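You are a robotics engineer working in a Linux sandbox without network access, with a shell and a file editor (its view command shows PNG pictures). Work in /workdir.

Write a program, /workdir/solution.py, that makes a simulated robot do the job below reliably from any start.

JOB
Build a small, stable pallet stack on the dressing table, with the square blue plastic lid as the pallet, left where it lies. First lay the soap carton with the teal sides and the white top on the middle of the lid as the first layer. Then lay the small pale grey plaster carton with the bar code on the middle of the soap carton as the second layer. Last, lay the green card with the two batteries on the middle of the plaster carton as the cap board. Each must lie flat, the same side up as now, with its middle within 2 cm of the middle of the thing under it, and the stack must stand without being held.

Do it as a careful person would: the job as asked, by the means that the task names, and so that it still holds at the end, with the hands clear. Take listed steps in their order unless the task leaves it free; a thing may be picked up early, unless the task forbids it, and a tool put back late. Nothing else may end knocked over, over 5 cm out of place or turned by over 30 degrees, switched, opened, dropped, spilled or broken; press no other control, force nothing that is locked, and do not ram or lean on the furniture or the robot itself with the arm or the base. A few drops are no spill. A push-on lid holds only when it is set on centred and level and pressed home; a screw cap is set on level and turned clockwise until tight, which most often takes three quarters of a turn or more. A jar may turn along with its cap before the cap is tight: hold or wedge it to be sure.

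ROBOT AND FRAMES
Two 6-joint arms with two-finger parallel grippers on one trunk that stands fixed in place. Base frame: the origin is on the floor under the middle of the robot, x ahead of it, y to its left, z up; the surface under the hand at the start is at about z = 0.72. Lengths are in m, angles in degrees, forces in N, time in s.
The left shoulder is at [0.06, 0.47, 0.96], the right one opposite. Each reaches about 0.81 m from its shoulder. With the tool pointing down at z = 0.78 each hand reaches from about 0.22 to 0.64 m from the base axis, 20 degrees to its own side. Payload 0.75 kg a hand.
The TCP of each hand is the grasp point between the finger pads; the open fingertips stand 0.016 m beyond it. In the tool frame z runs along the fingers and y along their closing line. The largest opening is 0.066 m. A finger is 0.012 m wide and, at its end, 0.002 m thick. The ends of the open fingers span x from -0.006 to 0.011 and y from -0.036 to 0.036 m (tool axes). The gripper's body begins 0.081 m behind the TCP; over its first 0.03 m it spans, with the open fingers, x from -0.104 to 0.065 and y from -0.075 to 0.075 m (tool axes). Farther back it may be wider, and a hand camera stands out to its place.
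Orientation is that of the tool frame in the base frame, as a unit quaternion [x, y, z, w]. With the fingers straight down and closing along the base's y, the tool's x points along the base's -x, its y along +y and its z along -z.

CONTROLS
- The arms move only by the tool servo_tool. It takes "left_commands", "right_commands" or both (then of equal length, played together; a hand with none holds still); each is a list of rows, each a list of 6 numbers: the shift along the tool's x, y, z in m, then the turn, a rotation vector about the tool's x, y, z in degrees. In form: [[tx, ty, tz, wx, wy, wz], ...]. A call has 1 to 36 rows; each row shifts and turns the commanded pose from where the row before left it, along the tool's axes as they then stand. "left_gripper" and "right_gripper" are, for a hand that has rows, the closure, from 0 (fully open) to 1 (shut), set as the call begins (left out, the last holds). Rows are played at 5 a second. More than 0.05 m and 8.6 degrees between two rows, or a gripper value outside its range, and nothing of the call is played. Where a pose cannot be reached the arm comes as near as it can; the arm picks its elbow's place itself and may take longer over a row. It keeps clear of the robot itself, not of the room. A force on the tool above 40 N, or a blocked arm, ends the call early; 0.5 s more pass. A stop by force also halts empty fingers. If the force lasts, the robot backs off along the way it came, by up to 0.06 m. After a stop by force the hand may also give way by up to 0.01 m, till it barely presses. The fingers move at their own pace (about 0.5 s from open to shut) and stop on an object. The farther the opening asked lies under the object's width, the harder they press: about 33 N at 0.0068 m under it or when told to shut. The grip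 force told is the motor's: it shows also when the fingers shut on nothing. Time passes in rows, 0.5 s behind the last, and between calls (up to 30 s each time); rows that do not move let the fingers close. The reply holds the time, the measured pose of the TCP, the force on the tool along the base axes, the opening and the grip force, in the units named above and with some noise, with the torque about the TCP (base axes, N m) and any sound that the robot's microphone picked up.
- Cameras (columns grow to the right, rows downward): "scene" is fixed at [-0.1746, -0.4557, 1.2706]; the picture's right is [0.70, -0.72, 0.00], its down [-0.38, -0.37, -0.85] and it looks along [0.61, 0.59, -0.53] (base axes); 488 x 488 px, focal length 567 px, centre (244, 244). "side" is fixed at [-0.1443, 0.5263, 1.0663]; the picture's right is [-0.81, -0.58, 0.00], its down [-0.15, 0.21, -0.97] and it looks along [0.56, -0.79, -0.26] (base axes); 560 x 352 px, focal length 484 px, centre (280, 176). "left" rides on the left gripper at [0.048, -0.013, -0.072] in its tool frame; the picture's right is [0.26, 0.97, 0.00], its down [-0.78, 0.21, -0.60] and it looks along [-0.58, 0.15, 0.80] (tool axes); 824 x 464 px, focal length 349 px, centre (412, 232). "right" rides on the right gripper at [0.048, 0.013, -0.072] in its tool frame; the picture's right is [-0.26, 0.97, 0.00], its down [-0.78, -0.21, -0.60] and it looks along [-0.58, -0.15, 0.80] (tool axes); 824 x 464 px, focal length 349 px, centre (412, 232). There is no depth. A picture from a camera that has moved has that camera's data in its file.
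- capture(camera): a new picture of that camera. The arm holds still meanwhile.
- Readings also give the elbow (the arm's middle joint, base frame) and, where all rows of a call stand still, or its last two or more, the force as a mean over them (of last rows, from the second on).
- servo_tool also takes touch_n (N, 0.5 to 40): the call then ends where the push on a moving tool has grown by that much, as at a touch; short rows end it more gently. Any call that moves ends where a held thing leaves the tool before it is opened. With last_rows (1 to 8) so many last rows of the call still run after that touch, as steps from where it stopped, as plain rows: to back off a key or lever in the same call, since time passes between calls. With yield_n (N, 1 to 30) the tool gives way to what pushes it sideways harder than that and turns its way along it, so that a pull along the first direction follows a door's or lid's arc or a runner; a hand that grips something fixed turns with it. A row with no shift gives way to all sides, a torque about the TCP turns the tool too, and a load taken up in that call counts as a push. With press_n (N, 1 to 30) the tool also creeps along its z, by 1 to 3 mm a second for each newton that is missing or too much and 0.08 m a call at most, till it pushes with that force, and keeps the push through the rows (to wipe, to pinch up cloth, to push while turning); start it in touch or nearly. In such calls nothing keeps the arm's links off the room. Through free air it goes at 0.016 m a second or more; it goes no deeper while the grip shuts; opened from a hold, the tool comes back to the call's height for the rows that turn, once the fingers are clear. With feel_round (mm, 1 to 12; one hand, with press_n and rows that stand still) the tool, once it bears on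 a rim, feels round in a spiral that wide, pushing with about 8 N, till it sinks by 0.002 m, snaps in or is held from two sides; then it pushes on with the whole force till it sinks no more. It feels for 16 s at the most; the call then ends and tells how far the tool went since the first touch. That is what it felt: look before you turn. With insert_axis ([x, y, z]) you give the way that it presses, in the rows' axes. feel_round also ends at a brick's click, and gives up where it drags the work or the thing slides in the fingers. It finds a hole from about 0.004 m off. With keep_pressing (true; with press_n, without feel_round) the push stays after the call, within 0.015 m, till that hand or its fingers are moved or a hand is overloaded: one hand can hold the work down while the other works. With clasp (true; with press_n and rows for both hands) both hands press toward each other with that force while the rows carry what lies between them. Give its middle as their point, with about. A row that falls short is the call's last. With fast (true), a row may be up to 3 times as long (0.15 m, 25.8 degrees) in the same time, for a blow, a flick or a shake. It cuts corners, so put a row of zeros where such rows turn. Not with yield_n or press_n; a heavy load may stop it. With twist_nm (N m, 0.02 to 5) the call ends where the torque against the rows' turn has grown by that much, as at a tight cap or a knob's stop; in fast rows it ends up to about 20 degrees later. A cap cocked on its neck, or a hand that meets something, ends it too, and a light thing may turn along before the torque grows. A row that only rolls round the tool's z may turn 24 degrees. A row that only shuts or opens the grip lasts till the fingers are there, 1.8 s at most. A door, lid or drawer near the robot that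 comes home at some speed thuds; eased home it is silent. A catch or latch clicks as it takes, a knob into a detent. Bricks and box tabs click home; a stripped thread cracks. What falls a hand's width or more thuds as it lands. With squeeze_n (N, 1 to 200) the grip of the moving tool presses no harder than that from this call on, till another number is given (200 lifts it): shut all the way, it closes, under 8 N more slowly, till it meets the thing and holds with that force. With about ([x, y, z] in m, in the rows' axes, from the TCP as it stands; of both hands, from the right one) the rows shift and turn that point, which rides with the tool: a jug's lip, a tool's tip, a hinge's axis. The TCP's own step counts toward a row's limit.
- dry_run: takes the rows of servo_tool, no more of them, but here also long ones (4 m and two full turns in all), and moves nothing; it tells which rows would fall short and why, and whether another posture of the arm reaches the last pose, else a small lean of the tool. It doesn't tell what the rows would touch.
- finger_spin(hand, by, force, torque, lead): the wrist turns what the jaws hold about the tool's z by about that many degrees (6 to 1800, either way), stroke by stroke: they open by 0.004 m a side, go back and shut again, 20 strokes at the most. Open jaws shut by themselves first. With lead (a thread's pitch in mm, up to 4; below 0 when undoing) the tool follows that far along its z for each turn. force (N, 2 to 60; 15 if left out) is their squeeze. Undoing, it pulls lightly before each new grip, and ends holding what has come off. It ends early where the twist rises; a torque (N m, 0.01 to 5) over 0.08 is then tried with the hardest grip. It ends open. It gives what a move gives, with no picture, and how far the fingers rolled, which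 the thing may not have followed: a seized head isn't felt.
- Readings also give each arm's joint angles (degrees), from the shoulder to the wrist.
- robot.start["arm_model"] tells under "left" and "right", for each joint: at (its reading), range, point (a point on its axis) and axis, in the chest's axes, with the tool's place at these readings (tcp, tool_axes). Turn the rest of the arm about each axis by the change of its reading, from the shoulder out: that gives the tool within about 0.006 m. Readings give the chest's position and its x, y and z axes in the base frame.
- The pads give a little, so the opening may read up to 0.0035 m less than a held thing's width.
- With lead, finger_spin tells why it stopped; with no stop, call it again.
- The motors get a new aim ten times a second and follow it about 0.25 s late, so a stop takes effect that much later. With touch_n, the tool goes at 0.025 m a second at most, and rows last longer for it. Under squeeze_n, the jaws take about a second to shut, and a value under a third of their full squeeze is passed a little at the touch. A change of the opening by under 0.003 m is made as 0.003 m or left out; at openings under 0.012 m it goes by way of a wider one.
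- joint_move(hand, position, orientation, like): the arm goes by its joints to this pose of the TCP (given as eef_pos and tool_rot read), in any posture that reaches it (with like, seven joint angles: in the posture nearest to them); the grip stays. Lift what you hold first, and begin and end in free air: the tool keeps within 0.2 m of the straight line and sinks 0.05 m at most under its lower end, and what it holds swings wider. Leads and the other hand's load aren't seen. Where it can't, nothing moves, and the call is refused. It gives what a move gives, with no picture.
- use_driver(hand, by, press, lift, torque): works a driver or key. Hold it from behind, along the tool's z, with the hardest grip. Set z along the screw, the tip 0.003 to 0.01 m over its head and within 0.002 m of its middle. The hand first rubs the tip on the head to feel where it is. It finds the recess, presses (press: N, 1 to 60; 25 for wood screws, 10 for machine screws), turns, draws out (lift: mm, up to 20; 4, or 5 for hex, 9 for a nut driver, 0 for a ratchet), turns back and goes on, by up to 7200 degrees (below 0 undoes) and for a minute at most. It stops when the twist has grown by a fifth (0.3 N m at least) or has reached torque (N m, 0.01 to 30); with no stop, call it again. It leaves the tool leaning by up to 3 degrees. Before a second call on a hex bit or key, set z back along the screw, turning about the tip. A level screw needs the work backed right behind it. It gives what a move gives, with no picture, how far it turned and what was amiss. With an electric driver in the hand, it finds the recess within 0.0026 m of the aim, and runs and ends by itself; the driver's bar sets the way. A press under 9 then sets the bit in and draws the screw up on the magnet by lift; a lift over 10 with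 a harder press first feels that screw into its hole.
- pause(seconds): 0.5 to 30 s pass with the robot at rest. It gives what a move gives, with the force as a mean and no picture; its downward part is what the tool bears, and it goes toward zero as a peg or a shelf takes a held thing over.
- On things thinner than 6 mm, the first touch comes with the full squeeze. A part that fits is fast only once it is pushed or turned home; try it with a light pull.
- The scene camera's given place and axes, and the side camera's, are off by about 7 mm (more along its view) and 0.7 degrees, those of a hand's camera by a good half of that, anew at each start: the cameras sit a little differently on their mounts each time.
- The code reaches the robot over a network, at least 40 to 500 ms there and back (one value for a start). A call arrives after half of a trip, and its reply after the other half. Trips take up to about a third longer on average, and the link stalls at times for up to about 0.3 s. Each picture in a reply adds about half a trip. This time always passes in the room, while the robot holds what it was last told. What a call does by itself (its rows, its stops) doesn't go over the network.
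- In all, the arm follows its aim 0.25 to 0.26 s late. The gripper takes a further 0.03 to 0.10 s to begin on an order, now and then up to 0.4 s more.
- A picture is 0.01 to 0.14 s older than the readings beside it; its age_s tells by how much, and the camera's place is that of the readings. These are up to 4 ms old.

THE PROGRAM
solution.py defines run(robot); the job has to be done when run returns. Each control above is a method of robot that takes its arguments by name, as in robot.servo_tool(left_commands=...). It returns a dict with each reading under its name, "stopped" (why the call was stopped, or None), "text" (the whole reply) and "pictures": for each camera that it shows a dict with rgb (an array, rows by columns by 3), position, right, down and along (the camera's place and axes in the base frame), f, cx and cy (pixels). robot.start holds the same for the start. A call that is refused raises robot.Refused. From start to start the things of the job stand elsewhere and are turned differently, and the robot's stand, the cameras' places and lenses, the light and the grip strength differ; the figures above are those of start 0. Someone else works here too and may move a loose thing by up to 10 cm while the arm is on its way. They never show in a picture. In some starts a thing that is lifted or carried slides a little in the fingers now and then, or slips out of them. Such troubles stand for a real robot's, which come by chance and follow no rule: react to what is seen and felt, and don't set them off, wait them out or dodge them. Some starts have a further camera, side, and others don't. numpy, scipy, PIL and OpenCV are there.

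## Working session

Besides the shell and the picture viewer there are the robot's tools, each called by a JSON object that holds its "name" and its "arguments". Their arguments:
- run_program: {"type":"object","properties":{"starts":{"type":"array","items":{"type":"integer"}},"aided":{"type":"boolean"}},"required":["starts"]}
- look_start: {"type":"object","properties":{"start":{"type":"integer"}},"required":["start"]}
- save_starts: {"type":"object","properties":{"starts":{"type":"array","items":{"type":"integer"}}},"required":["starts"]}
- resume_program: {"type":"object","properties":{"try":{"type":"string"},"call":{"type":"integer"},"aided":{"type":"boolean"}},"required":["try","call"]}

Start 0 reads:
time: 0.0
left_eef_pos: [0.3995, 0.1223, 0.96]
left_tool_rot: [0.001, 1.0, 0.004, -0.004]
left_force: [-0.8, -0.6, -0.8]
left_ft_torque: [-0.03, -0.06, -0.03]
left_finger_gap: 0.0661
left_finger_force: 0.1
left_joint angles: [45.7, 27.4, 0.0, 70.1, 0.0, 83.2, 45.5]
left_elbow: [0.1932, 0.3331, 1.199]
right_eef_pos: [0.3663, -0.2013, 1.0147]
right_tool_rot: [-0.001, 1.0, -0.003, -0.004]
right_force: [-0.7, -0.8, -0.2]
right_ft_torque: [0.02, -0.07, 0.03]
right_finger_gap: 0.0661
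right_finger_force: 0.0
right_joint angles: [41.2, 10.2, 0.0, 85.6, 0.0, 84.9, 41.1]
right_elbow: [0.144, -0.3971, 1.2449]
chest position: [0.0, -0.0001, 0.9601]
chest axes: [[1.0, -0.0002, 0.0], [0.0002, 1.0, 0.0], [0.0, 0.0, 1.0]]
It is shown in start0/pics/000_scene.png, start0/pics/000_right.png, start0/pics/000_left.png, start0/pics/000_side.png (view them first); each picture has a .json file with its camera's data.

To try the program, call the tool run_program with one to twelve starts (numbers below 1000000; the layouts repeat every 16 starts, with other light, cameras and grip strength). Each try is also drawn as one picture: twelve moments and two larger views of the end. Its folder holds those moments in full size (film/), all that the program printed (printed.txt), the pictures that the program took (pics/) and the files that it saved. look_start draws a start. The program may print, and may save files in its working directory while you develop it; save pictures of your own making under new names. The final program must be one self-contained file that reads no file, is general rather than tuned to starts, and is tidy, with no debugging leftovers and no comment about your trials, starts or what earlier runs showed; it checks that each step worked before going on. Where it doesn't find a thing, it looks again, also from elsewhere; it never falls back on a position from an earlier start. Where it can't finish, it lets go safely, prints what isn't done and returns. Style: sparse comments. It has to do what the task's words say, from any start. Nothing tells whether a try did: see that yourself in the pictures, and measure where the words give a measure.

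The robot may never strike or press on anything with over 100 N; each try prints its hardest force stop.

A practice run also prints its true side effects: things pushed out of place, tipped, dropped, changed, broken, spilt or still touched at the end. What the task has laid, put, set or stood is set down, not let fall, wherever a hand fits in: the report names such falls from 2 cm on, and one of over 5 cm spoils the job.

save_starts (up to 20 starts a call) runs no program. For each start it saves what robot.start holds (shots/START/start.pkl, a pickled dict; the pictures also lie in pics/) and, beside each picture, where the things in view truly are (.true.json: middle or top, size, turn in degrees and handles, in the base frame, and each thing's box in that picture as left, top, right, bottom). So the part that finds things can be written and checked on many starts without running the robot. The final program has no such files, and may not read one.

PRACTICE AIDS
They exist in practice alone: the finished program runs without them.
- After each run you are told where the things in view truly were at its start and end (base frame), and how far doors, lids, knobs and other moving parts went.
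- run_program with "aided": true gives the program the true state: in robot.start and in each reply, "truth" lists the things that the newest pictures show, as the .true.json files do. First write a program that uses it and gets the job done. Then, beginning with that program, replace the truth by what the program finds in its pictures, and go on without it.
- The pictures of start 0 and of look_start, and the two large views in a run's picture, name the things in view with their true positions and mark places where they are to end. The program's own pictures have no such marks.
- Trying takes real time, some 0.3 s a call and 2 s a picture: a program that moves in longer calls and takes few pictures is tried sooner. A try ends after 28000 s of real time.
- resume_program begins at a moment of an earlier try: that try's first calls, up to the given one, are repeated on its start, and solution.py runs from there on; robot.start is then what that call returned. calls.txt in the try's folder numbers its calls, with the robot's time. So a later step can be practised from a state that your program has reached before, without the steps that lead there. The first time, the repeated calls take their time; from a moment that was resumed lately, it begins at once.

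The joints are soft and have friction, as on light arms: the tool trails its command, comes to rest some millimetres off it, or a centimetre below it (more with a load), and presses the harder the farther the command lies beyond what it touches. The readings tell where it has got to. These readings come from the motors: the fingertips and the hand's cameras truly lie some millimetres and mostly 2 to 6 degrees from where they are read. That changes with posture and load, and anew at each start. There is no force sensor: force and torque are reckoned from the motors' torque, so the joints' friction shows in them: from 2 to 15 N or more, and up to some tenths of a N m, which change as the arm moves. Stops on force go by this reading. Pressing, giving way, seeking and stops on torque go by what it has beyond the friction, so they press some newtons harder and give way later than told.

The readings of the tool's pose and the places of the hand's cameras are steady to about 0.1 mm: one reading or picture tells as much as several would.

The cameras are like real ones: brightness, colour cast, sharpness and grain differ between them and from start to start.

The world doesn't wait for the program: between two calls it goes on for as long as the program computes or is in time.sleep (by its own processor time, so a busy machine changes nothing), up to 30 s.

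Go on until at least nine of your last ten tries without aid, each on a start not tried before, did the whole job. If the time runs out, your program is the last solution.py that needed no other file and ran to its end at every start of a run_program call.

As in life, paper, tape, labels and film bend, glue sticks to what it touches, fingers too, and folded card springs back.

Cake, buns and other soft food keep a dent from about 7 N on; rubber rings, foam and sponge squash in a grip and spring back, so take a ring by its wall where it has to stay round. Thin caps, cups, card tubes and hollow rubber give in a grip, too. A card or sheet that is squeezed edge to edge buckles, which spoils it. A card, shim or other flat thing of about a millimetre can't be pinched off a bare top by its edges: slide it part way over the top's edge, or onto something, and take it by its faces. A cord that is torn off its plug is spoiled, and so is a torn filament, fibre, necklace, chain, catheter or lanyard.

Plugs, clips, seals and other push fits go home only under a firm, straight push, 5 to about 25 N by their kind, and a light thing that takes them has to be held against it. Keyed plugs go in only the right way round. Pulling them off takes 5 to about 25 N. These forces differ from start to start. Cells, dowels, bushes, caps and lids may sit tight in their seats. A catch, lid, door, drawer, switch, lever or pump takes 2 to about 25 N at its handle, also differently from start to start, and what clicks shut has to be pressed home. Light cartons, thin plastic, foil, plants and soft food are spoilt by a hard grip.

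```bash
cd /workdir; ls -laR . | head -50; cat start0/pics/*.json; nproc; python3 -V; pip list 2>/dev/null
```

```text
.:
total 16
drwxr-xr-x  4 agent agent 4096 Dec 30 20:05 .
drwxr-xr-x 22 root  root  4096 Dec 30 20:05 ..
drwxr-xr-x  2 agent agent 4096 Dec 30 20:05 pics
drwxr-xr-x  3 agent agent 4096 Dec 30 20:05 start0

./pics:
total 8
drwxr-xr-x 2 agent agent 4096 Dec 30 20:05 .
drwxr-xr-x 4 agent agent 4096 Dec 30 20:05 ..

./start0:
total 12
drwxr-xr-x 3 agent agent 4096 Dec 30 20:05 .
drwxr-xr-x 4 agent agent 4096 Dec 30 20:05 ..
drwxr-xr-x 2 agent agent 4096 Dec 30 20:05 pics

./start0/pics:
total 1760
drwxr-xr-x 2 agent agent   4096 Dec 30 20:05 .
drwxr-xr-x 3 agent agent   4096 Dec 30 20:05 ..
-rw-r--r-- 1 agent agent    197 Jan  1  1970 000_left.json
-rw-r--r-- 1 agent agent 546938 Jan  1  1970 000_left.png
-rw-r--r-- 1 agent agent    199 Jan  1  1970 000_right.json
-rw-r--r-- 1 agent agent 525729 Jan  1  1970 000_right.png
-rw-r--r-- 1 agent agent    200 Jan  1  1970 000_scene.json
-rw-r--r-- 1 agent agent 389062 Jan  1  1970 000_scene.png
-rw-r--r-- 1 agent agent    199 Jan  1  1970 000_side.json
-rw-r--r-- 1 agent agent 308257 Jan  1  1970 000_side.png
{"position": [0.3508, 0.1099, 1.0326], "right": [-0.2527, 0.9675, 0.0096], "down": [0.7813, 0.1981, 0.5918], "along": [0.5707, 0.1571, -0.806], "f": 348.9, "cx": 412.0, "cy": 232.0, "age_s": 0.048}{"position": [0.3197, -0.1876, 1.0876], "right": [0.256, 0.9666, -0.0107], "down": [0.7811, -0.2004, 0.5913], "along": [0.5694, -0.1597, -0.8064], "f": 348.9, "cx": 412.0, "cy": 232.0, "age_s": 0.02}{"position": [-0.1746, -0.4557, 1.2706], "right": [0.6963, -0.7178, 0.0], "down": [-0.3787, -0.3674, -0.8495], "along": [0.6098, 0.5915, -0.5276], "f": 567.1, "cx": 244.0, "cy": 244.0, "age_s": 0.107}{"position": [-0.1443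, 0.5263, 1.0663], "right": [-0.814, -0.5808, 0.0], "down": [-0.1513, 0.2121, -0.9655], "along": [0.5608, -0.7859, -0.2605], "f": 483.6, "cx": 280.0, "cy": 176.0, "age_s": 0.083}2
Python 3.13.15
```

View /workdir/start0/pics/000_scene.png

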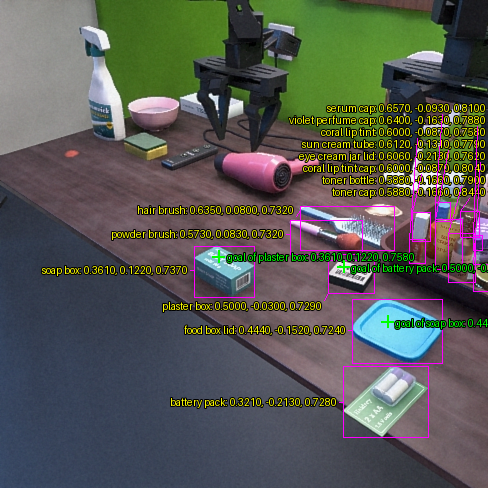

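View /workdir/start0/pics/000_right.png

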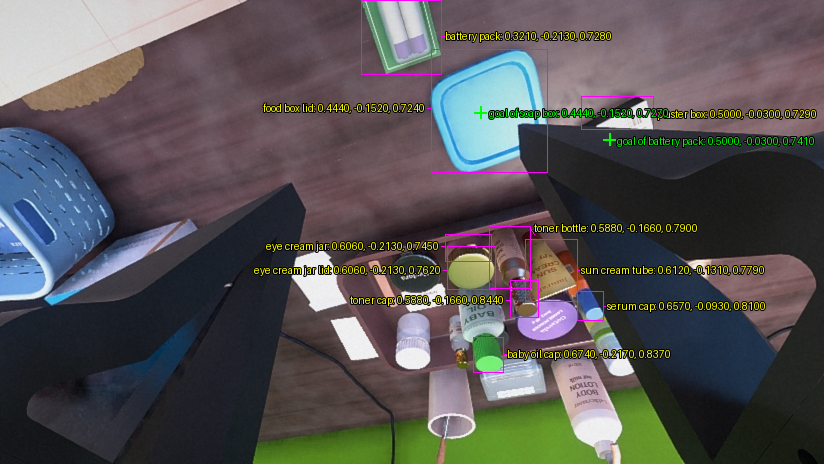

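View /workdir/start0/pics/000_left.png

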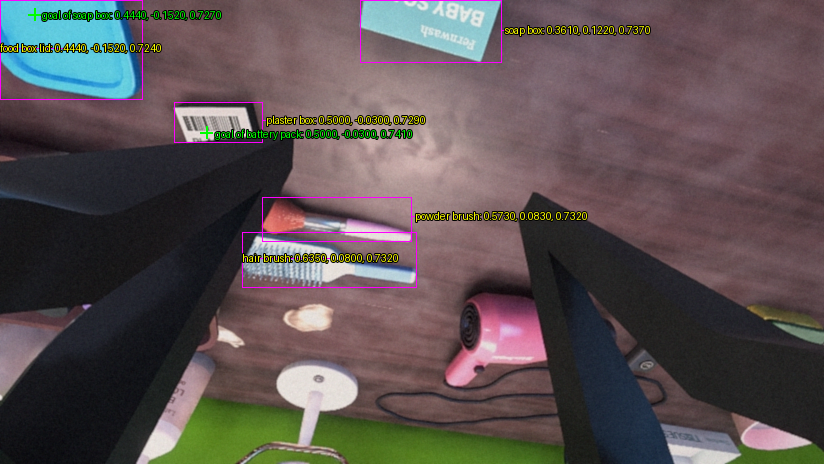

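View /workdir/start0/pics/000_side.png

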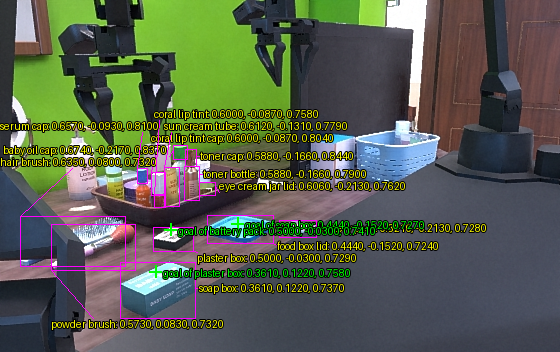

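{"name": "save_starts", "arguments": {"starts": [0,1,2,3,4,5,6,7,8,9,10,11,12,13,14,15]}}

```text
shots/0: start.pkl, pics/000_scene.true.json, pics/000_right.true.json, pics/000_left.true.json, pics/000_side.true.json
shots/1: start.pkl, pics/000_scene.true.json, pics/000_right.true.json, pics/000_left.true.json, pics/000_side.true.json
shots/2: start.pkl, pics/000_scene.true.json, pics/000_right.true.json, pics/000_left.true.json, pics/000_side.true.json
shots/3: start.pkl, pics/000_scene.true.json, pics/000_right.true.json, pics/000_left.true.json, pics/000_side.true.json
shots/4: start.pkl, pics/000_scene.true.json, pics/000_right.true.json, pics/000_left.true.json, pics/000_side.true.json
shots/5: start.pkl, pics/000_scene.true.json, pics/000_right.true.json, pics/000_left.true.json, pics/000_side.true.json
shots/6: start.pkl, pics/000_scene.true.json, pics/000_right.true.json, pics/000_left.true.json, pics/000_side.true.json
shots/7: start.pkl, pics/000_scene.true.json, pics/000_right.true.json, pics/000_left.true.json, pics/000_side.true.json
shots/8: start.pkl, pics/000_scene.true.json, pics/000_right.true.json, pics/000_left.true.json, pics/000_side.true.json
shots/9: start.pkl, pics/000_scene.true.json, pics/000_right.true.json, pics/000_left.true.json, pics/000_side.true.json
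shots/10: start.pkl, pics/000_scene.true.json, pics/000_right.true.json, pics/000_left.true.json, pics/000_side.true.json
shots/11: start.pkl, pics/000_scene.true.json, pics/000_right.true.json, pics/000_left.true.json, pics/000_side.true.json
shots/12: start.pkl, pics/000_scene.true.json, pics/000_right.true.json, pics/000_left.true.json, pics/000_side.true.json
shots/13: start.pkl, pics/000_scene.true.json, pics/000_right.true.json, pics/000_left.true.json, pics/000_side.true.json
shots/14: start.pkl, pics/000_scene.true.json, pics/000_right.true.json, pics/000_left.true.json, pics/000_side.true.json
shots/15: start.pkl, pics/000_scene.true.json, pics/000_right.true.json, pics/000_left.true.json, pics/000_side.true.json
```

```bash
cd /workdir; ls -R shots/0; cat shots/0/pics/000_scene.true.json; python3 -c "
import pickle
s=pickle.load(open('shots/0/start.pkl','rb'))
for k,v in s.items():
    if k=='pictures':
        for c,p in v.items(): print(c,{a:(b.shape if a=='rgb' else b) for a,b in p.items()})
    else: print(k,repr(v))
"; python3 -c "
import cv2,scipy,numpy,PIL;print(cv2.__version__,scipy.__version__,numpy.__version__,PIL.__version__)"; free -g
```

```text
shots/0:
pics
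start.pkl

shots/0/pics:
000_left.json
000_left.png
000_left.true.json
000_right.json
000_right.png
000_right.true.json
000_scene.json
000_scene.png
000_scene.true.json
000_side.json
000_side.png
000_side.true.json
{"time_s": 0.0, "things": [{"name": "soap box", "centre": [0.361, 0.122, 0.737], "size": [0.088, 0.052, 0.035], "yaw": -90.0, "tilt": 0, "foot_top_z": [0.72, 0.755], "box": [194, 246, 254, 297]}, {"name": "food box lid", "centre": [0.444, -0.152, 0.724], "size": [0.106, 0.106, 0.009], "yaw": -86.0, "tilt": 0, "foot_top_z": [0.72, 0.729], "box": [352, 299, 442, 363]}, {"name": "plaster box", "centre": [0.5, -0.03, 0.729], "size": [0.06, 0.047, 0.018], "yaw": 104.0, "tilt": 0, "foot_top_z": [0.72, 0.738], "box": [328, 260, 374, 293]}, {"name": "battery pack", "centre": [0.321, -0.213, 0.728], "size": [0.106, 0.056, 0.016], "yaw": 0.0, "tilt": 0, "foot_top_z": [0.72, 0.736], "box": [343, 366, 428, 437]}, {"name": "toner cap", "centre": [0.588, -0.166, 0.844], "size": [0.02, 0.02, 0.032], "yaw": -40.0, "tilt": 0, "foot_top_z": [0.828, 0.86], "box": [460, 211, 479, 237]}, {"name": "powder brush", "centre": [0.573, 0.083, 0.732], "size": [0.037, 0.037, 0.155], "yaw": -32.0, "tilt": 85, "foot_top_z": [0.704, 0.761], "box": [290, 220, 362, 254]}, {"name": "toner bottle", "centre": [0.588, -0.166, 0.79], "size": [0.028, 0.028, 0.133], "yaw": -40.0, "tilt": 0, "foot_top_z": [0.724, 0.857], "box": [448, 233, 475, 282]}, {"name": "coral lip tint cap", "centre": [0.6, -0.087, 0.804], "size": [0.018, 0.018, 0.042], "yaw": -78.0, "tilt": 0, "foot_top_z": [0.783, 0.825], "box": [412, 212, 430, 241]}, {"name": "hair brush", "centre": [0.635, 0.08, 0.732], "size": [0.2, 0.054, 0.024], "yaw": -86.0, "tilt": 0, "foot_top_z": [0.72, 0.744], "box": [300, 206, 394, 250]}, {"name": "eye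 cream jar lid", "centre": [0.606, -0.213, 0.762], "size": [0.056, 0.056, 0.015], "yaw": -90.0, "tilt": 0, "foot_top_z": [0.754, 0.769], "box": [473, 264, 488, 291]}, {"name": "sun cream tube", "centre": [0.612, -0.131, 0.779], "size": [0.044, 0.026, 0.09], "yaw": 105.0, "tilt": 180, "foot_top_z": [0.734, 0.824], "box": [435, 219, 462, 269]}, {"name": "baby oil cap", "centre": [0.674, -0.217, 0.837], "size": [0.03, 0.03, 0.027], "yaw": -82.0, "tilt": 0, "foot_top_z": [0.823, 0.85]}, {"name": "coral lip tint", "centre": [0.6, -0.087, 0.758], "size": [0.018, 0.018, 0.068], "yaw": -78.0, "tilt": 0, "foot_top_z": [0.724, 0.792], "box": [409, 239, 425, 263]}, {"name": "violet perfume cap", "centre": [0.64, -0.163, 0.788], "size": [0.016, 0.016, 0.018], "yaw": -40.0, "tilt": 0, "foot_top_z": [0.779, 0.797], "box": [473, 235, 482, 250]}, {"name": "eye cream jar", "centre": [0.606, -0.213, 0.745], "size": [0.058, 0.058, 0.042], "yaw": -90.0, "tilt": 0, "foot_top_z": [0.724, 0.766]}, {"name": "serum cap", "centre": [0.657, -0.093, 0.81], "size": [0.02, 0.02, 0.026], "yaw": -160.0, "tilt": 0, "foot_top_z": [0.797, 0.823], "box": [435, 202, 450, 221]}]}stopped None
text 'time: 0.0\nleft_eef_pos: [0.3995, 0.1223, 0.96]\nleft_tool_rot: [0.001, 1.0, 0.004, -0.004]\nleft_force: [-0.8, -0.6, -0.8]\nleft_ft_torque: [-0.03, -0.06, -0.03]\nleft_finger_gap: 0.0661\nleft_finger_force: 0.1\nleft_joint angles: [45.7, 27.4, 0.0, 70.1, 0.0, 83.2, 45.5]\nleft_elbow: [0.1932, 0.3331, 1.199]\nright_eef_pos: [0.3663, -0.2013, 1.0147]\nright_tool_rot: [-0.001, 1.0, -0.003, -0.004]\nright_force: [-0.7, -0.8, -0.2]\nright_ft_torque: [0.02, -0.07, 0.03]\nright_finger_gap: 0.0661\nright_finger_force: 0.0\nright_joint angles: [41.2, 10.2, 0.0, 85.6, 0.0, 84.9, 41.1]\nright_elbow: [0.144, -0.3971, 1.2449]\nchest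 position: [0.0, -0.0001, 0.9601]\nchest axes: [[1.0, -0.0002, 0.0], [0.0002, 1.0, 0.0], [0.0, 0.0, 1.0]]'
time 0.0
left_eef_pos [0.3995, 0.1223, 0.96]
left_tool_rot [0.001, 1.0, 0.004, -0.004]
left_force [-0.8, -0.6, -0.8]
left_ft_torque [-0.03, -0.06, -0.03]
left_finger_gap 0.0661
left_finger_force 0.1
left_joint angles [45.7, 27.4, 0.0, 70.1, 0.0, 83.2, 45.5]
left_elbow [0.1932, 0.3331, 1.199]
right_eef_pos [0.3663, -0.2013, 1.0147]
right_tool_rot [-0.001, 1.0, -0.003, -0.004]
right_force [-0.7, -0.8, -0.2]
right_ft_torque [0.02, -0.07, 0.03]
right_finger_gap 0.0661
right_finger_force 0.0
right_joint angles [41.2, 10.2, 0.0, 85.6, 0.0, 84.9, 41.1]
right_elbow [0.144, -0.3971, 1.2449]
chest position [0.0, -0.0001, 0.9601]
chest axes [[1.0, -0.0002, 0.0], [0.0002, 1.0, 0.0], [0.0, 0.0, 1.0]]
scene {'position': array([-0.1746, -0.4557,  1.2706]), 'right': array([ 0.6963, -0.7178,  0.    ]), 'down': array([-0.3787, -0.3674, -0.8495]), 'along': array([ 0.6098,  0.5915, -0.5276]), 'f': 567.1, 'cx': 244.0, 'cy': 244.0, 'age_s': 0.107, 'rgb': (488, 488, 3)}
right {'position': array([ 0.3197, -0.1876,  1.0876]), 'right': array([ 0.256 ,  0.9666, -0.0107]), 'down': array([ 0.7811, -0.2004,  0.5913]), 'along': array([ 0.5694, -0.1597, -0.8064]), 'f': 348.9, 'cx': 412.0, 'cy': 232.0, 'age_s': 0.02, 'rgb': (464, 824, 3)}
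left {'position': array([0.3508, 0.1099, 1.0326]), 'right': array([-0.2527,  0.9675,  0.0096]), 'down': array([0.7813, 0.1981, 0.5918]), 'along': array([ 0.5707,  0.1571, -0.806 ]), 'f': 348.9, 'cx': 412.0, 'cy': 232.0, 'age_s': 0.048, 'rgb': (464, 824, 3)}
side {'position': array([-0.1443,  0.5263,  1.0663]), 'right': array([-0.814 , -0.5808,  0.    ]), 'down': array([-0.1513,  0.2121, -0.9655]), 'along': array([ 0.5608, -0.7859, -0.2605]), 'f': 483.6, 'cx': 280.0, 'cy': 176.0, 'age_s': 0.083, 'rgb': (352, 560, 3)}
arm_model {'left': {'at': [45.68, 27.37, 0.0, 70.1, 0.02, 83.25, 45.52], 'range': [[-175.0, 175.0], [-104.0, 70.0], [0.0, 0.0], [2.0, 178.0], [-175.0, 175.0], [-105.0, 126.0], [-175.0, 175.0]], 'point': [[0.06, 0.47, -0.0481], [0.06, 0.47, 0.0], [0.06, 0.47, 0.0], [0.1933, 0.3335, 0.239], [0.3319, 0.1916, 0.213], [0.4011, 0.1207, 0.2], [0.4002, 0.1216, 0.0953]], 'axis': [[0.0, 0.0, -1.0], [0.7154, 0.6987, 0.0], [0.0, 0.0, 0.0], [0.7154, 0.6987, 0.0], [-0.6928, 0.7093, 0.13], [0.7154, 0.6987, -0.0003], [0.009, -0.0087, 0.9999]], 'slides': [False, False, False, False, False, False, False], 'tcp': [0.3994, 0.1224, 0.0003], 'tool_axes': [[-1.0, 0.0018, 0.0082], [0.0019, 1.0, 0.0087], [-0.0082, 0.0087, -0.9999]]}, 'right': {'at': [41.23, 10.15, 0.0, 85.65, 0.04, 84.91, 41.11], 'range': [[-175.0, 175.0], [-104.0, 70.0], [0.0, 0.0], [2.0, 178.0], [-175.0, 175.0], [-105.0, 126.0], [-175.0, 175.0]], 'point': [[0.06, -0.47, -0.048], [0.06, -0.47, 0.0], [0.06, -0.47, 0.0], [0.1439, -0.3965, 0.2848], [0.2935, -0.2654, 0.2646], [0.3683, -0.1998, 0.2545], [0.3673, -0.2006, 0.1497]], 'axis': [[0.0, 0.0, 1.0], [-0.6591, 0.752, 0.0], [0.0, 0.0, 0.0], [-0.6591, 0.752, 0.0], [0.7482, 0.6558, -0.1011], [-0.6591, 0.7521, 0.0008], [-0.0098, -0.0076, -0.9999]], 'slides': [False, False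, False, False, False, False, False], 'tcp': [0.3664, -0.2013, 0.0547], 'tool_axes': [[-1.0, -0.0013, 0.0091], [-0.0014, 1.0, -0.0076], [-0.0091, -0.0076, -0.9999]]}}
4.12.0 1.16.1 2.3.5 12.3.0
               total        used        free      shared  buff/cache   available
Mem:               3           0           3           0           0           3
Swap:              0           0           0
```

```bash
cd /workdir; mkdir -p dev; cat > dev/summ.py <<'E'
import pickle,json,glob,sys
import numpy as np, cv2
N=['soap box','food box lid','plaster box','battery pack']
for i in range(16):
    s=pickle.load(open(f'shots/{i}/start.pkl','rb'))
    T={}
    for f in glob.glob(f'shots/{i}/pics/*.true.json'):
        for t in json.load(open(f))['things']: T[t['name']]=t
    print(i,s['left_eef_pos'],s['right_eef_pos'],s['chest position'],list(s['pictures']), s['pictures']['scene']['position'],s['pictures']['scene']['f'],s['pictures']['left']['f'],s['arm_model']['left']['point'][1])
    for n in N:
        t=T.get(n)
        print('   ',n,t and (t['centre'],t['size'],t['yaw'],t['foot_top_z']))
    print('     others',[(n,t['centre'][:2]) for n,t in T.items() if n not in N and 'cap' not in n][:30])
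ims=[cv2.imread(f'shots/{i}/pics/000_scene.png') for i in range(16)]
print([i.shape for i in ims])
for k in range(2):
    cv2.imwrite(f'dev/sc{k}.png',np.vstack([np.hstack(ims[k*8+r*4:k*8+r*4+4]) for r in range(2)]))
E
python3 dev/summ.py
```

```text
0 [0.3995, 0.1223, 0.96] [0.3663, -0.2013, 1.0147] [0.0, -0.0001, 0.9601] ['scene', 'right', 'left', 'side'] [-0.1746 -0.4557  1.2706] 567.1 348.9 [0.06, 0.47, 0.0]
    soap box ([0.361, 0.122, 0.737], [0.088, 0.052, 0.035], -90.0, [0.72, 0.755])
    food box lid ([0.444, -0.152, 0.724], [0.106, 0.106, 0.009], -86.0, [0.72, 0.729])
    plaster box ([0.5, -0.03, 0.729], [0.06, 0.047, 0.018], 104.0, [0.72, 0.738])
    battery pack ([0.321, -0.213, 0.728], [0.106, 0.056, 0.016], 0.0, [0.72, 0.736])
     others [('powder brush', [0.573, 0.083]), ('toner bottle', [0.588, -0.166]), ('hair brush', [0.635, 0.08]), ('eye cream jar lid', [0.606, -0.213]), ('sun cream tube', [0.612, -0.131]), ('coral lip tint', [0.6, -0.087]), ('eye cream jar', [0.606, -0.213])]
1 [0.3895, 0.1511, 0.9266] [0.4148, -0.2298, 0.9378] [-0.0001, -0.0001, 0.96] ['scene', 'right', 'left', 'side'] [0.6948 0.4524 1.2962] 595.5 348.9 [0.06, 0.47, 0.0]
    soap box ([0.409, 0.123, 0.737], [0.088, 0.052, 0.035], -90.0, [0.72, 0.755])
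    food box lid ([0.387, -0.037, 0.724], [0.106, 0.106, 0.009], -104.0, [0.72, 0.729])
    plaster box ([0.537, 0.081, 0.729], [0.06, 0.047, 0.018], 25.0, [0.72, 0.738])
    battery pack ([0.411, -0.294, 0.728], [0.106, 0.056, 0.016], 0.0, [0.72, 0.736])
     others [('toner bottle', [0.638, -0.166]), ('eye cream jar lid', [0.656, -0.213]), ('sun cream tube', [0.662, -0.131]), ('eye cream jar', [0.656, -0.213]), ('powder brush', [0.623, 0.083]), ('powder compact lid', [0.664, -0.287]), ('coral lip tint', [0.65, -0.087]), ('powder compact', [0.664, -0.287])]
2 [0.3385, 0.1046, 1.0312] [0.4181, -0.2555, 0.9324] [-0.0001, -0.0001, 0.96] ['scene', 'right', 'left', 'side'] [0.8247 0.3478 1.3314] 548.3 348.9 [0.06, 0.47, 0.0]
    soap box ([0.433, 0.11, 0.737], [0.088, 0.052, 0.035], -90.0, [0.72, 0.755])
    food box lid ([0.327, -0.167, 0.724], [0.106, 0.106, 0.009], 74.0, [0.72, 0.729])
    plaster box ([0.433, -0.019, 0.729], [0.06, 0.047, 0.018], -83.0, [0.72, 0.738])
    battery pack ([0.484, -0.315, 0.728], [0.106, 0.056, 0.016], 0.0, [0.72, 0.736])
     others [('toner bottle', [0.588, -0.216]), ('eye cream jar lid', [0.606, -0.263]), ('sun cream tube', [0.612, -0.181]), ('eye cream jar', [0.606, -0.263]), ('coral lip tint', [0.6, -0.137]), ('powder compact lid', [0.613, -0.337]), ('violet perfume', [0.64, -0.213])]
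3 [0.3385, 0.1026, 0.9835] [0.4323, -0.2331, 0.9831] [-0.0, 0.0, 0.9601] ['scene', 'right', 'left', 'side'] [0.5497 0.4145 1.4741] 502.3 348.9 [0.06, 0.47, 0.0]
    soap box ([0.308, 0.164, 0.737], [0.088, 0.052, 0.035], -90.0, [0.72, 0.755])
    food box lid ([0.415, -0.173, 0.724], [0.106, 0.106, 0.009], 53.0, [0.72, 0.729])
    plaster box ([0.463, 0.052, 0.729], [0.06, 0.047, 0.018], 150.0, [0.72, 0.738])
    battery pack ([0.347, -0.344, 0.728], [0.106, 0.056, 0.016], 0.0, [0.72, 0.736])
     others [('toner bottle', [0.588, -0.166]), ('eye cream jar lid', [0.606, -0.213]), ('sun cream tube', [0.612, -0.131]), ('eye cream jar', [0.606, -0.213]), ('powder compact lid', [0.614, -0.287]), ('powder compact', [0.614, -0.287]), ('violet perfume', [0.64, -0.163])]
4 [0.4567, 0.3564, 0.9648] [0.336, -0.1101, 0.9912] [-0.0001, -0.0001, 0.9599] ['scene', 'right', 'left', 'side'] [-0.1467  0.4979  1.4419] 670.4 348.9 [0.06, 0.47, 0.0]
    soap box ([0.327, 0.247, 0.737], [0.088, 0.052, 0.035], -90.0, [0.72, 0.755])
    food box lid ([0.376, -0.063, 0.724], [0.106, 0.106, 0.009], -90.0, [0.72, 0.729])
    plaster box ([0.464, 0.052, 0.729], [0.06, 0.047, 0.018], -50.0, [0.72, 0.738])
    battery pack ([0.446, -0.158, 0.728], [0.106, 0.056, 0.016], 0.0, [0.72, 0.736])
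     others [('hair dryer', [0.708, 0.393]), ('toner bottle', [0.588, -0.116]), ('hair dryer switch', [0.726, 0.34]), ('sun cream tube', [0.612, -0.081]), ('eye cream jar lid', [0.606, -0.163]), ('powder brush', [0.573, 0.133]), ('coral lip tint', [0.6, -0.037]), ('eye cream jar', [0.606, -0.163])]
5 [0.3428, 0.0904, 1.0352] [0.3264, -0.137, 1.0186] [-0.0001, -0.0001, 0.96] ['scene', 'right', 'left', 'side'] [-0.1159 -0.3577  1.4911] 518.5 348.9 [0.06, 0.47, 0.0]
    soap box ([0.302, 0.117, 0.737], [0.088, 0.052, 0.035], -90.0, [0.72, 0.755])
    food box lid ([0.333, -0.126, 0.724], [0.106, 0.106, 0.009], -145.0, [0.72, 0.729])
    plaster box ([0.441, 0.047, 0.729], [0.06, 0.047, 0.018], 95.0, [0.72, 0.738])
    battery pack ([0.381, -0.271, 0.728], [0.106, 0.056, 0.016], 0.0, [0.72, 0.736])
     others [('toner bottle', [0.588, -0.216]), ('sun cream tube', [0.612, -0.181]), ('coral lip tint', [0.6, -0.137]), ('powder brush', [0.573, 0.033]), ('eye cream jar lid', [0.606, -0.263]), ('eye cream jar', [0.606, -0.263])]
6 [0.3711, 0.1925, 1.0049] [0.3313, -0.1244, 0.998] [0.0, 0.0001, 0.96] ['scene', 'right', 'left', 'side'] [ 0.2819 -0.6701  1.3012] 541.8 348.9 [0.06, 0.47, 0.0]
    soap box ([0.425, 0.165, 0.737], [0.088, 0.052, 0.035], -90.0, [0.72, 0.755])
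    food box lid ([0.396, -0.133, 0.724], [0.106, 0.106, 0.009], -125.0, [0.72, 0.729])
    plaster box ([0.505, 0.06, 0.729], [0.06, 0.047, 0.018], 69.0, [0.72, 0.738])
    battery pack ([0.374, -0.272, 0.728], [0.106, 0.056, 0.016], 0.0, [0.72, 0.736])
     others [('toner bottle', [0.588, -0.166]), ('sun cream tube', [0.612, -0.131]), ('coral lip tint', [0.6, -0.087]), ('powder brush', [0.573, 0.083]), ('eye cream jar lid', [0.606, -0.213]), ('eye cream jar', [0.606, -0.213])]
7 [0.378, 0.1792, 1.0015] [0.3694, -0.1961, 0.987] [0.0001, 0.0, 0.96] ['scene', 'right', 'left', 'side'] [0.446  0.6194 1.2742] 639.9 348.9 [0.06, 0.47, 0.0]
    soap box ([0.398, 0.148, 0.737], [0.088, 0.052, 0.035], -90.0, [0.72, 0.755])
    food box lid ([0.389, -0.137, 0.724], [0.106, 0.106, 0.009], -19.0, [0.72, 0.729])
    plaster box ([0.43, 0.014, 0.729], [0.06, 0.047, 0.018], -46.0, [0.72, 0.738])
    battery pack ([0.458, -0.263, 0.728], [0.106, 0.056, 0.016], 0.0, [0.72, 0.736])
     others [('toner bottle', [0.588, -0.166]), ('eye cream jar lid', [0.606, -0.213]), ('sun cream tube', [0.612, -0.131]), ('eye cream jar', [0.606, -0.213]), ('coral lip tint', [0.6, -0.087]), ('powder brush', [0.573, 0.083])]
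8 [0.3886, 0.154, 0.9571] [0.4289, -0.223, 0.9755] [-0.0, -0.0001, 0.9599] ['scene', 'right', 'left', 'side'] [ 0.7568 -0.3106  1.5092] 542.5 348.9 [0.06, 0.47, 0.0]
    soap box ([0.407, 0.146, 0.737], [0.088, 0.052, 0.035], -90.0, [0.72, 0.755])
    food box lid ([0.458, -0.132, 0.724], [0.106, 0.106, 0.009], -121.0, [0.72, 0.729])
    plaster box ([0.47, 0.028, 0.729], [0.06, 0.047, 0.018], 121.0, [0.72, 0.738])
    battery pack ([0.388, -0.335, 0.728], [0.106, 0.056, 0.016], 0.0, [0.72, 0.736])
     others [('toner bottle', [0.588, -0.166]), ('eye cream jar lid', [0.606, -0.213]), ('sun cream tube', [0.612, -0.131]), ('eye cream jar', [0.606, -0.213]), ('powder brush', [0.573, 0.083]), ('powder compact lid', [0.614, -0.287]), ('coral lip tint', [0.6, -0.087])]
9 [0.3309, 0.1253, 0.9875] [0.3803, -0.1732, 0.9449] [-0.0001, -0.0, 0.96] ['scene', 'right', 'left', 'side'] [ 0.739  -0.4612  1.3654] 541.0 348.9 [0.06, 0.47, 0.0]
    soap box ([0.385, 0.179, 0.737], [0.088, 0.052, 0.035], -90.0, [0.72, 0.755])
    food box lid ([0.414, -0.099, 0.724], [0.106, 0.106, 0.009], 30.0, [0.72, 0.729])
    plaster box ([0.488, 0.068, 0.729], [0.06, 0.047, 0.018], 140.0, [0.72, 0.738])
    battery pack ([0.408, -0.252, 0.728], [0.106, 0.056, 0.016], 0.0, [0.72, 0.736])
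     others [('toner bottle', [0.638, -0.116]), ('eye cream jar lid', [0.656, -0.163]), ('sun cream tube', [0.662, -0.081]), ('eye cream jar', [0.656, -0.163]), ('powder compact lid', [0.664, -0.237]), ('coral lip tint', [0.65, -0.037]), ('powder compact', [0.664, -0.237])]
10 [0.3677, 0.1995, 1.0023] [0.3257, -0.1383, 1.0324] [-0.0001, 0.0001, 0.9599] ['scene', 'right', 'left', 'side'] [ 0.8723 -0.3822  1.3246] 549.1 348.9 [0.06, 0.47, 0.0]
    soap box ([0.393, 0.167, 0.737], [0.088, 0.052, 0.035], -90.0, [0.72, 0.755])
    food box lid ([0.378, -0.05, 0.724], [0.106, 0.106, 0.009], 115.0, [0.72, 0.729])
    plaster box ([0.547, 0.131, 0.729], [0.06, 0.047, 0.018], -20.0, [0.72, 0.738])
    battery pack ([0.494, -0.205, 0.728], [0.106, 0.056, 0.016], 0.0, [0.72, 0.736])
     others [('powder brush', [0.623, 0.083]), ('toner bottle', [0.638, -0.166]), ('sun cream tube', [0.662, -0.131]), ('coral lip tint', [0.65, -0.087]), ('eye cream jar lid', [0.656, -0.213]), ('hair dryer', [0.758, 0.343]), ('hair brush', [0.685, 0.08]), ('eye cream jar', [0.656, -0.213])]
11 [0.3843, 0.1645, 0.9545] [0.3251, -0.1408, 1.0164] [-0.0001, 0.0001, 0.9599] ['scene', 'right', 'left', 'side'] [-0.0689  0.4149  1.3501] 616.2 348.9 [0.06, 0.47, 0.0]
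    soap box ([0.392, 0.078, 0.737], [0.088, 0.052, 0.035], -90.0, [0.72, 0.755])
    food box lid ([0.367, -0.076, 0.724], [0.106, 0.106, 0.009], 110.0, [0.72, 0.729])
    plaster box ([0.472, 0.07, 0.729], [0.06, 0.047, 0.018], -171.0, [0.72, 0.738])
    battery pack ([0.423, -0.347, 0.728], [0.106, 0.056, 0.016], 0.0, [0.72, 0.736])
     others [('powder brush', [0.573, 0.083]), ('toner bottle', [0.588, -0.166]), ('hair brush', [0.635, 0.08]), ('top chest drawer', [0.462, 0.139]), ('sun cream tube', [0.612, -0.131]), ('hair dryer', [0.708, 0.343]), ('eye cream jar lid', [0.606, -0.213]), ('coral lip tint', [0.6, -0.087])]
12 [0.3724, 0.191, 0.978] [0.3436, -0.0811, 0.9657] [-0.0001, 0.0001, 0.9599] ['scene', 'right', 'left', 'side'] [ 0.8438 -0.2999  1.3561] 535.3 348.9 [0.06, 0.47, 0.0]
    soap box ([0.39, 0.165, 0.737], [0.088, 0.052, 0.035], -90.0, [0.72, 0.755])
    food box lid ([0.351, 0.005, 0.724], [0.106, 0.106, 0.009], -54.0, [0.72, 0.729])
    plaster box ([0.479, 0.165, 0.729], [0.06, 0.047, 0.018], -108.0, [0.72, 0.738])
    battery pack ([0.438, -0.208, 0.728], [0.106, 0.056, 0.016], 0.0, [0.72, 0.736])
     others [('toner bottle', [0.588, -0.116]), ('powder brush', [0.573, 0.133]), ('sun cream tube', [0.612, -0.081]), ('coral lip tint', [0.6, -0.037]), ('eye cream jar lid', [0.606, -0.163]), ('eye cream jar', [0.606, -0.163])]
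13 [0.3409, 0.0931, 0.9924] [0.4599, -0.2711, 0.9674] [-0.0001, 0.0001, 0.9601] ['scene', 'right', 'left', 'side'] [0.6557 0.4484 1.3655] 503.9 348.9 [0.06, 0.47, 0.0]
    soap box ([0.321, 0.136, 0.737], [0.088, 0.052, 0.035], -90.0, [0.72, 0.755])
    food box lid ([0.369, -0.177, 0.724], [0.106, 0.106, 0.009], 146.0, [0.72, 0.729])
    plaster box ([0.444, -0.047, 0.729], [0.06, 0.047, 0.018], -107.0, [0.72, 0.738])
    battery pack ([0.33, -0.405, 0.728], [0.106, 0.056, 0.016], 0.0, [0.72, 0.736])
     others [('toner bottle', [0.538, -0.216]), ('eye cream jar lid', [0.556, -0.263]), ('sun cream tube', [0.562, -0.181]), ('eye cream jar', [0.556, -0.263]), ('baby oil bottle', [0.624, -0.267]), ('powder compact lid', [0.563, -0.337]), ('violet perfume', [0.59, -0.213])]
14 [0.4323, 0.2616, 0.938] [0.3255, -0.1403, 1.0091] [-0.0001, 0.0001, 0.96] ['scene', 'right', 'left', 'side'] [ 0.4914 -1.0939  1.4422] 670.4 348.9 [0.06, 0.47, 0.0]
    soap box ([0.427, 0.21, 0.737], [0.088, 0.052, 0.035], -90.0, [0.72, 0.755])
    food box lid ([0.41, -0.027, 0.724], [0.106, 0.106, 0.009], -75.0, [0.72, 0.729])
    plaster box ([0.438, 0.094, 0.729], [0.06, 0.047, 0.018], -107.0, [0.72, 0.738])
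    battery pack ([0.375, -0.377, 0.728], [0.106, 0.056, 0.016], 0.0, [0.72, 0.736])
     others [('hair dryer', [0.708, 0.343]), ('powder brush', [0.573, 0.083]), ('hair dryer switch', [0.726, 0.29]), ('toner bottle', [0.588, -0.166]), ('hair brush', [0.635, 0.08]), ('sun cream tube', [0.612, -0.131]), ('coral lip tint', [0.6, -0.087]), ('eye cream jar lid', [0.606, -0.213])]
15 [0.3429, 0.0892, 1.0167] [0.3852, -0.2442, 0.9444] [-0.0, -0.0001, 0.9601] ['scene', 'right', 'left', 'side'] [-0.1076  0.4211  1.3267] 628.0 348.9 [0.06, 0.47, 0.0]
    soap box ([0.322, 0.045, 0.737], [0.088, 0.052, 0.035], -90.0, [0.72, 0.755])
    food box lid ([0.343, -0.088, 0.724], [0.106, 0.106, 0.009], 113.0, [0.72, 0.729])
    plaster box ([0.44, 0.108, 0.729], [0.06, 0.047, 0.018], -70.0, [0.72, 0.738])
    battery pack ([0.383, -0.39, 0.728], [0.106, 0.056, 0.016], 0.0, [0.72, 0.736])
     others [('toner bottle', [0.588, -0.166]), ('eye cream jar lid', [0.606, -0.213]), ('eye cream jar', [0.606, -0.213]), ('sun cream tube', [0.612, -0.131]), ('powder compact lid', [0.614, -0.287]), ('powder compact', [0.614, -0.287]), ('coral lip tint', [0.6, -0.087]), ('violet perfume', [0.64, -0.163])]
[(488, 488, 3), (488, 488, 3), (488, 488, 3), (488, 488, 3), (488, 488, 3), (488, 488, 3), (488, 488, 3), (488, 488, 3), (488, 488, 3), (488, 488, 3), (488, 488, 3), (488, 488, 3), (488, 488, 3), (488, 488, 3), (488, 488, 3), (488, 488, 3)]
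```

View /workdir/dev/sc0.png

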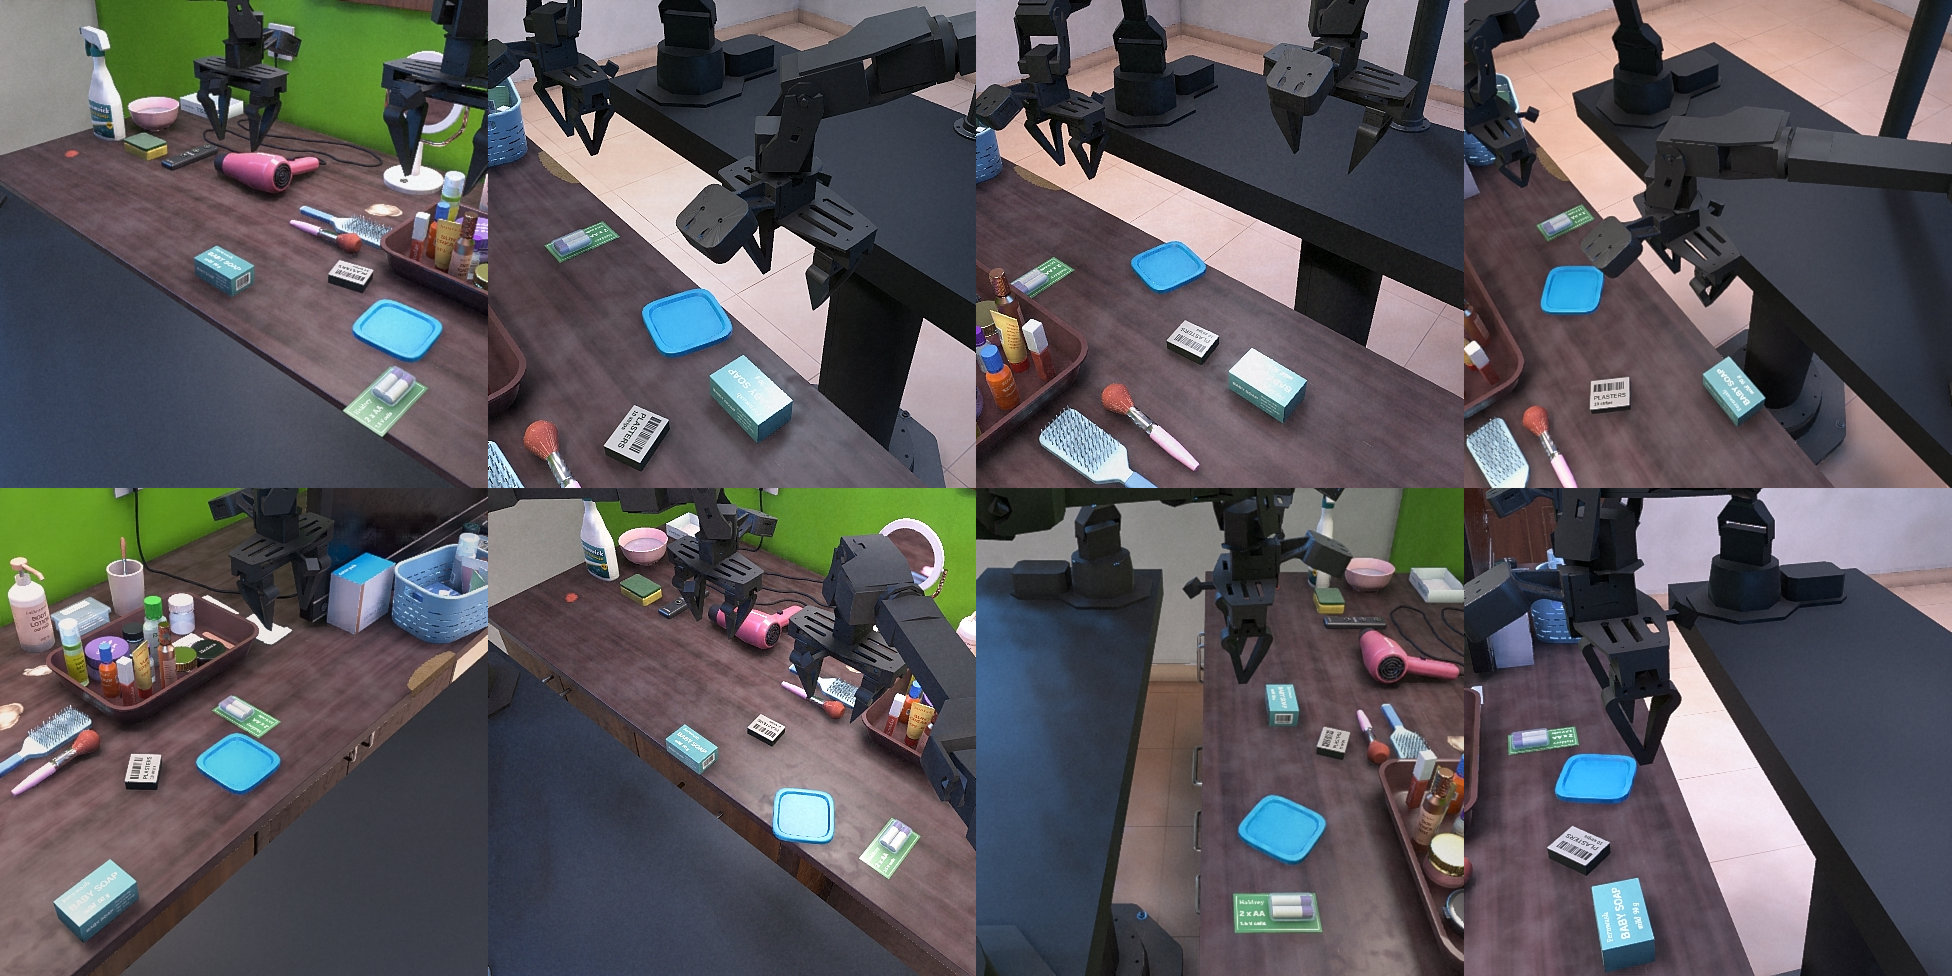

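View /workdir/dev/sc1.png

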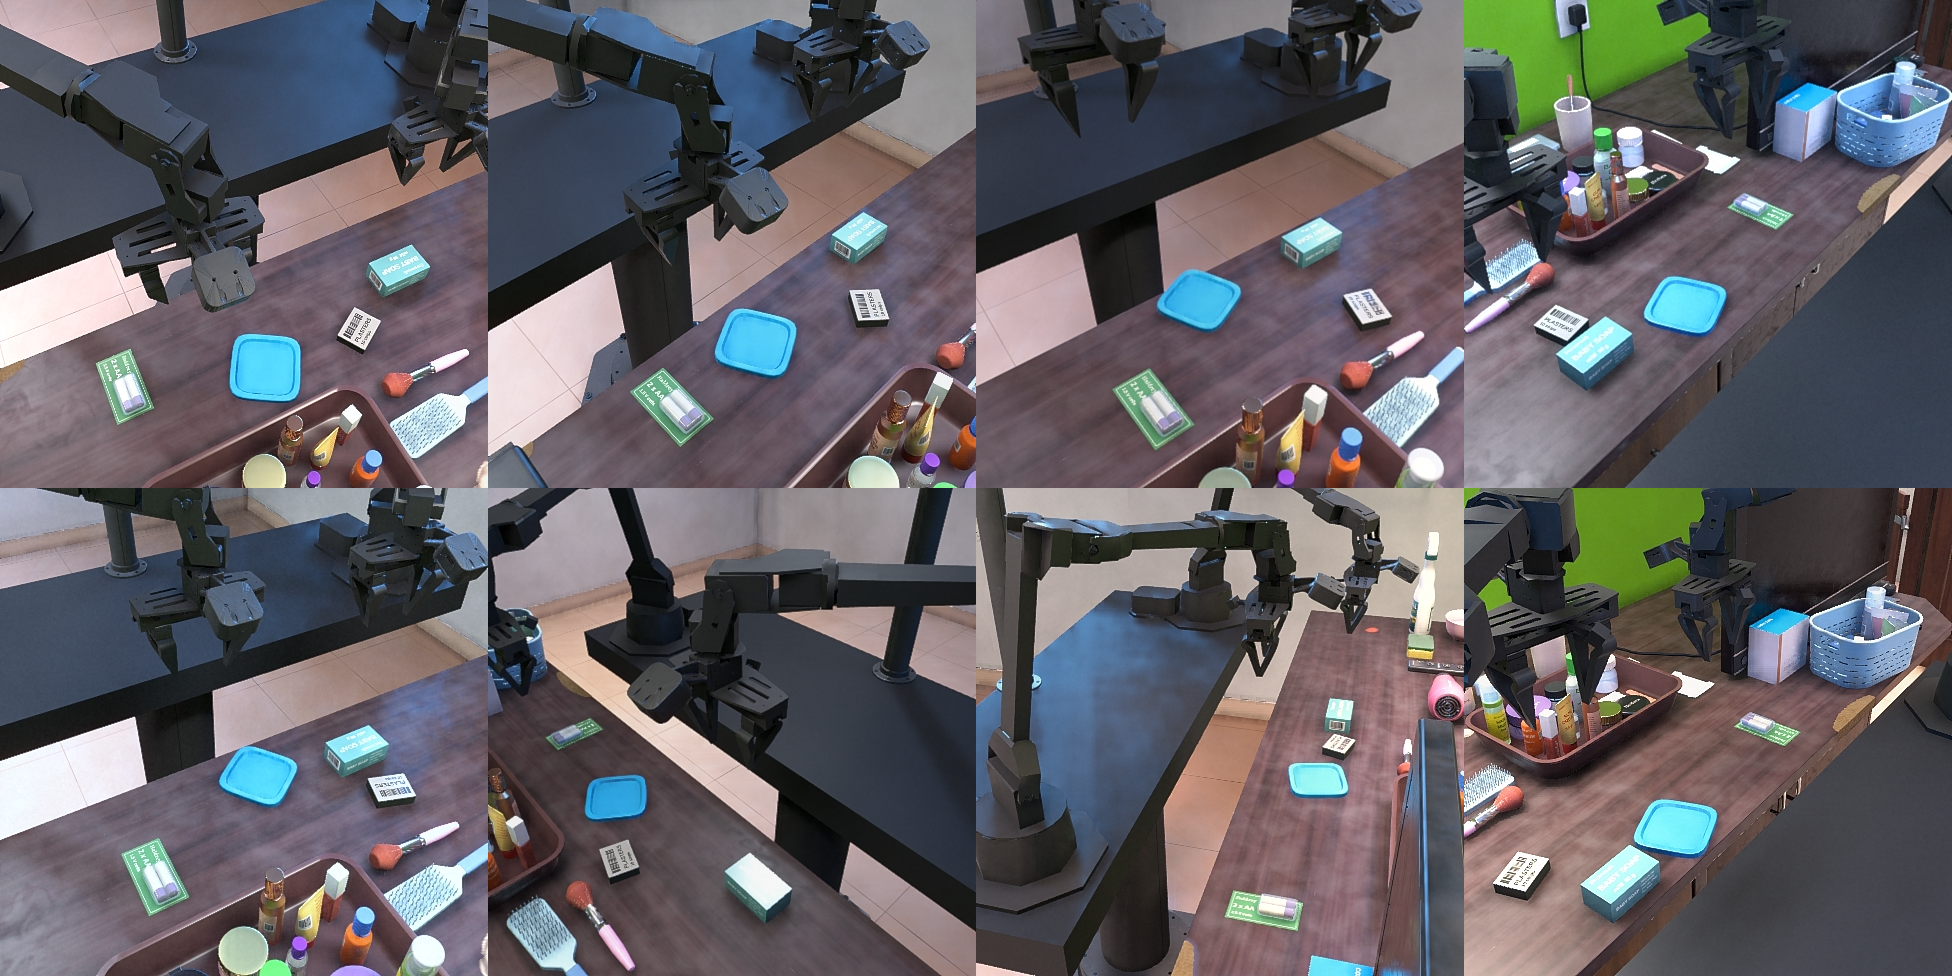

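```bash
cd /workdir; cat > dev/m.py <<'E'
import numpy as np, cv2
for c in ['left','right','side']:
    ims=[cv2.resize(cv2.imread(f'shots/{i}/pics/000_{c}.png'),(494,278),interpolation=cv2.INTER_AREA) for i in range(16)]
    cv2.imwrite(f'dev/{c}.png',np.vstack([np.hstack(ims[r*4:r*4+4]) for r in range(4)]))
E
python3 dev/m.py
```

```text
(no output)
```

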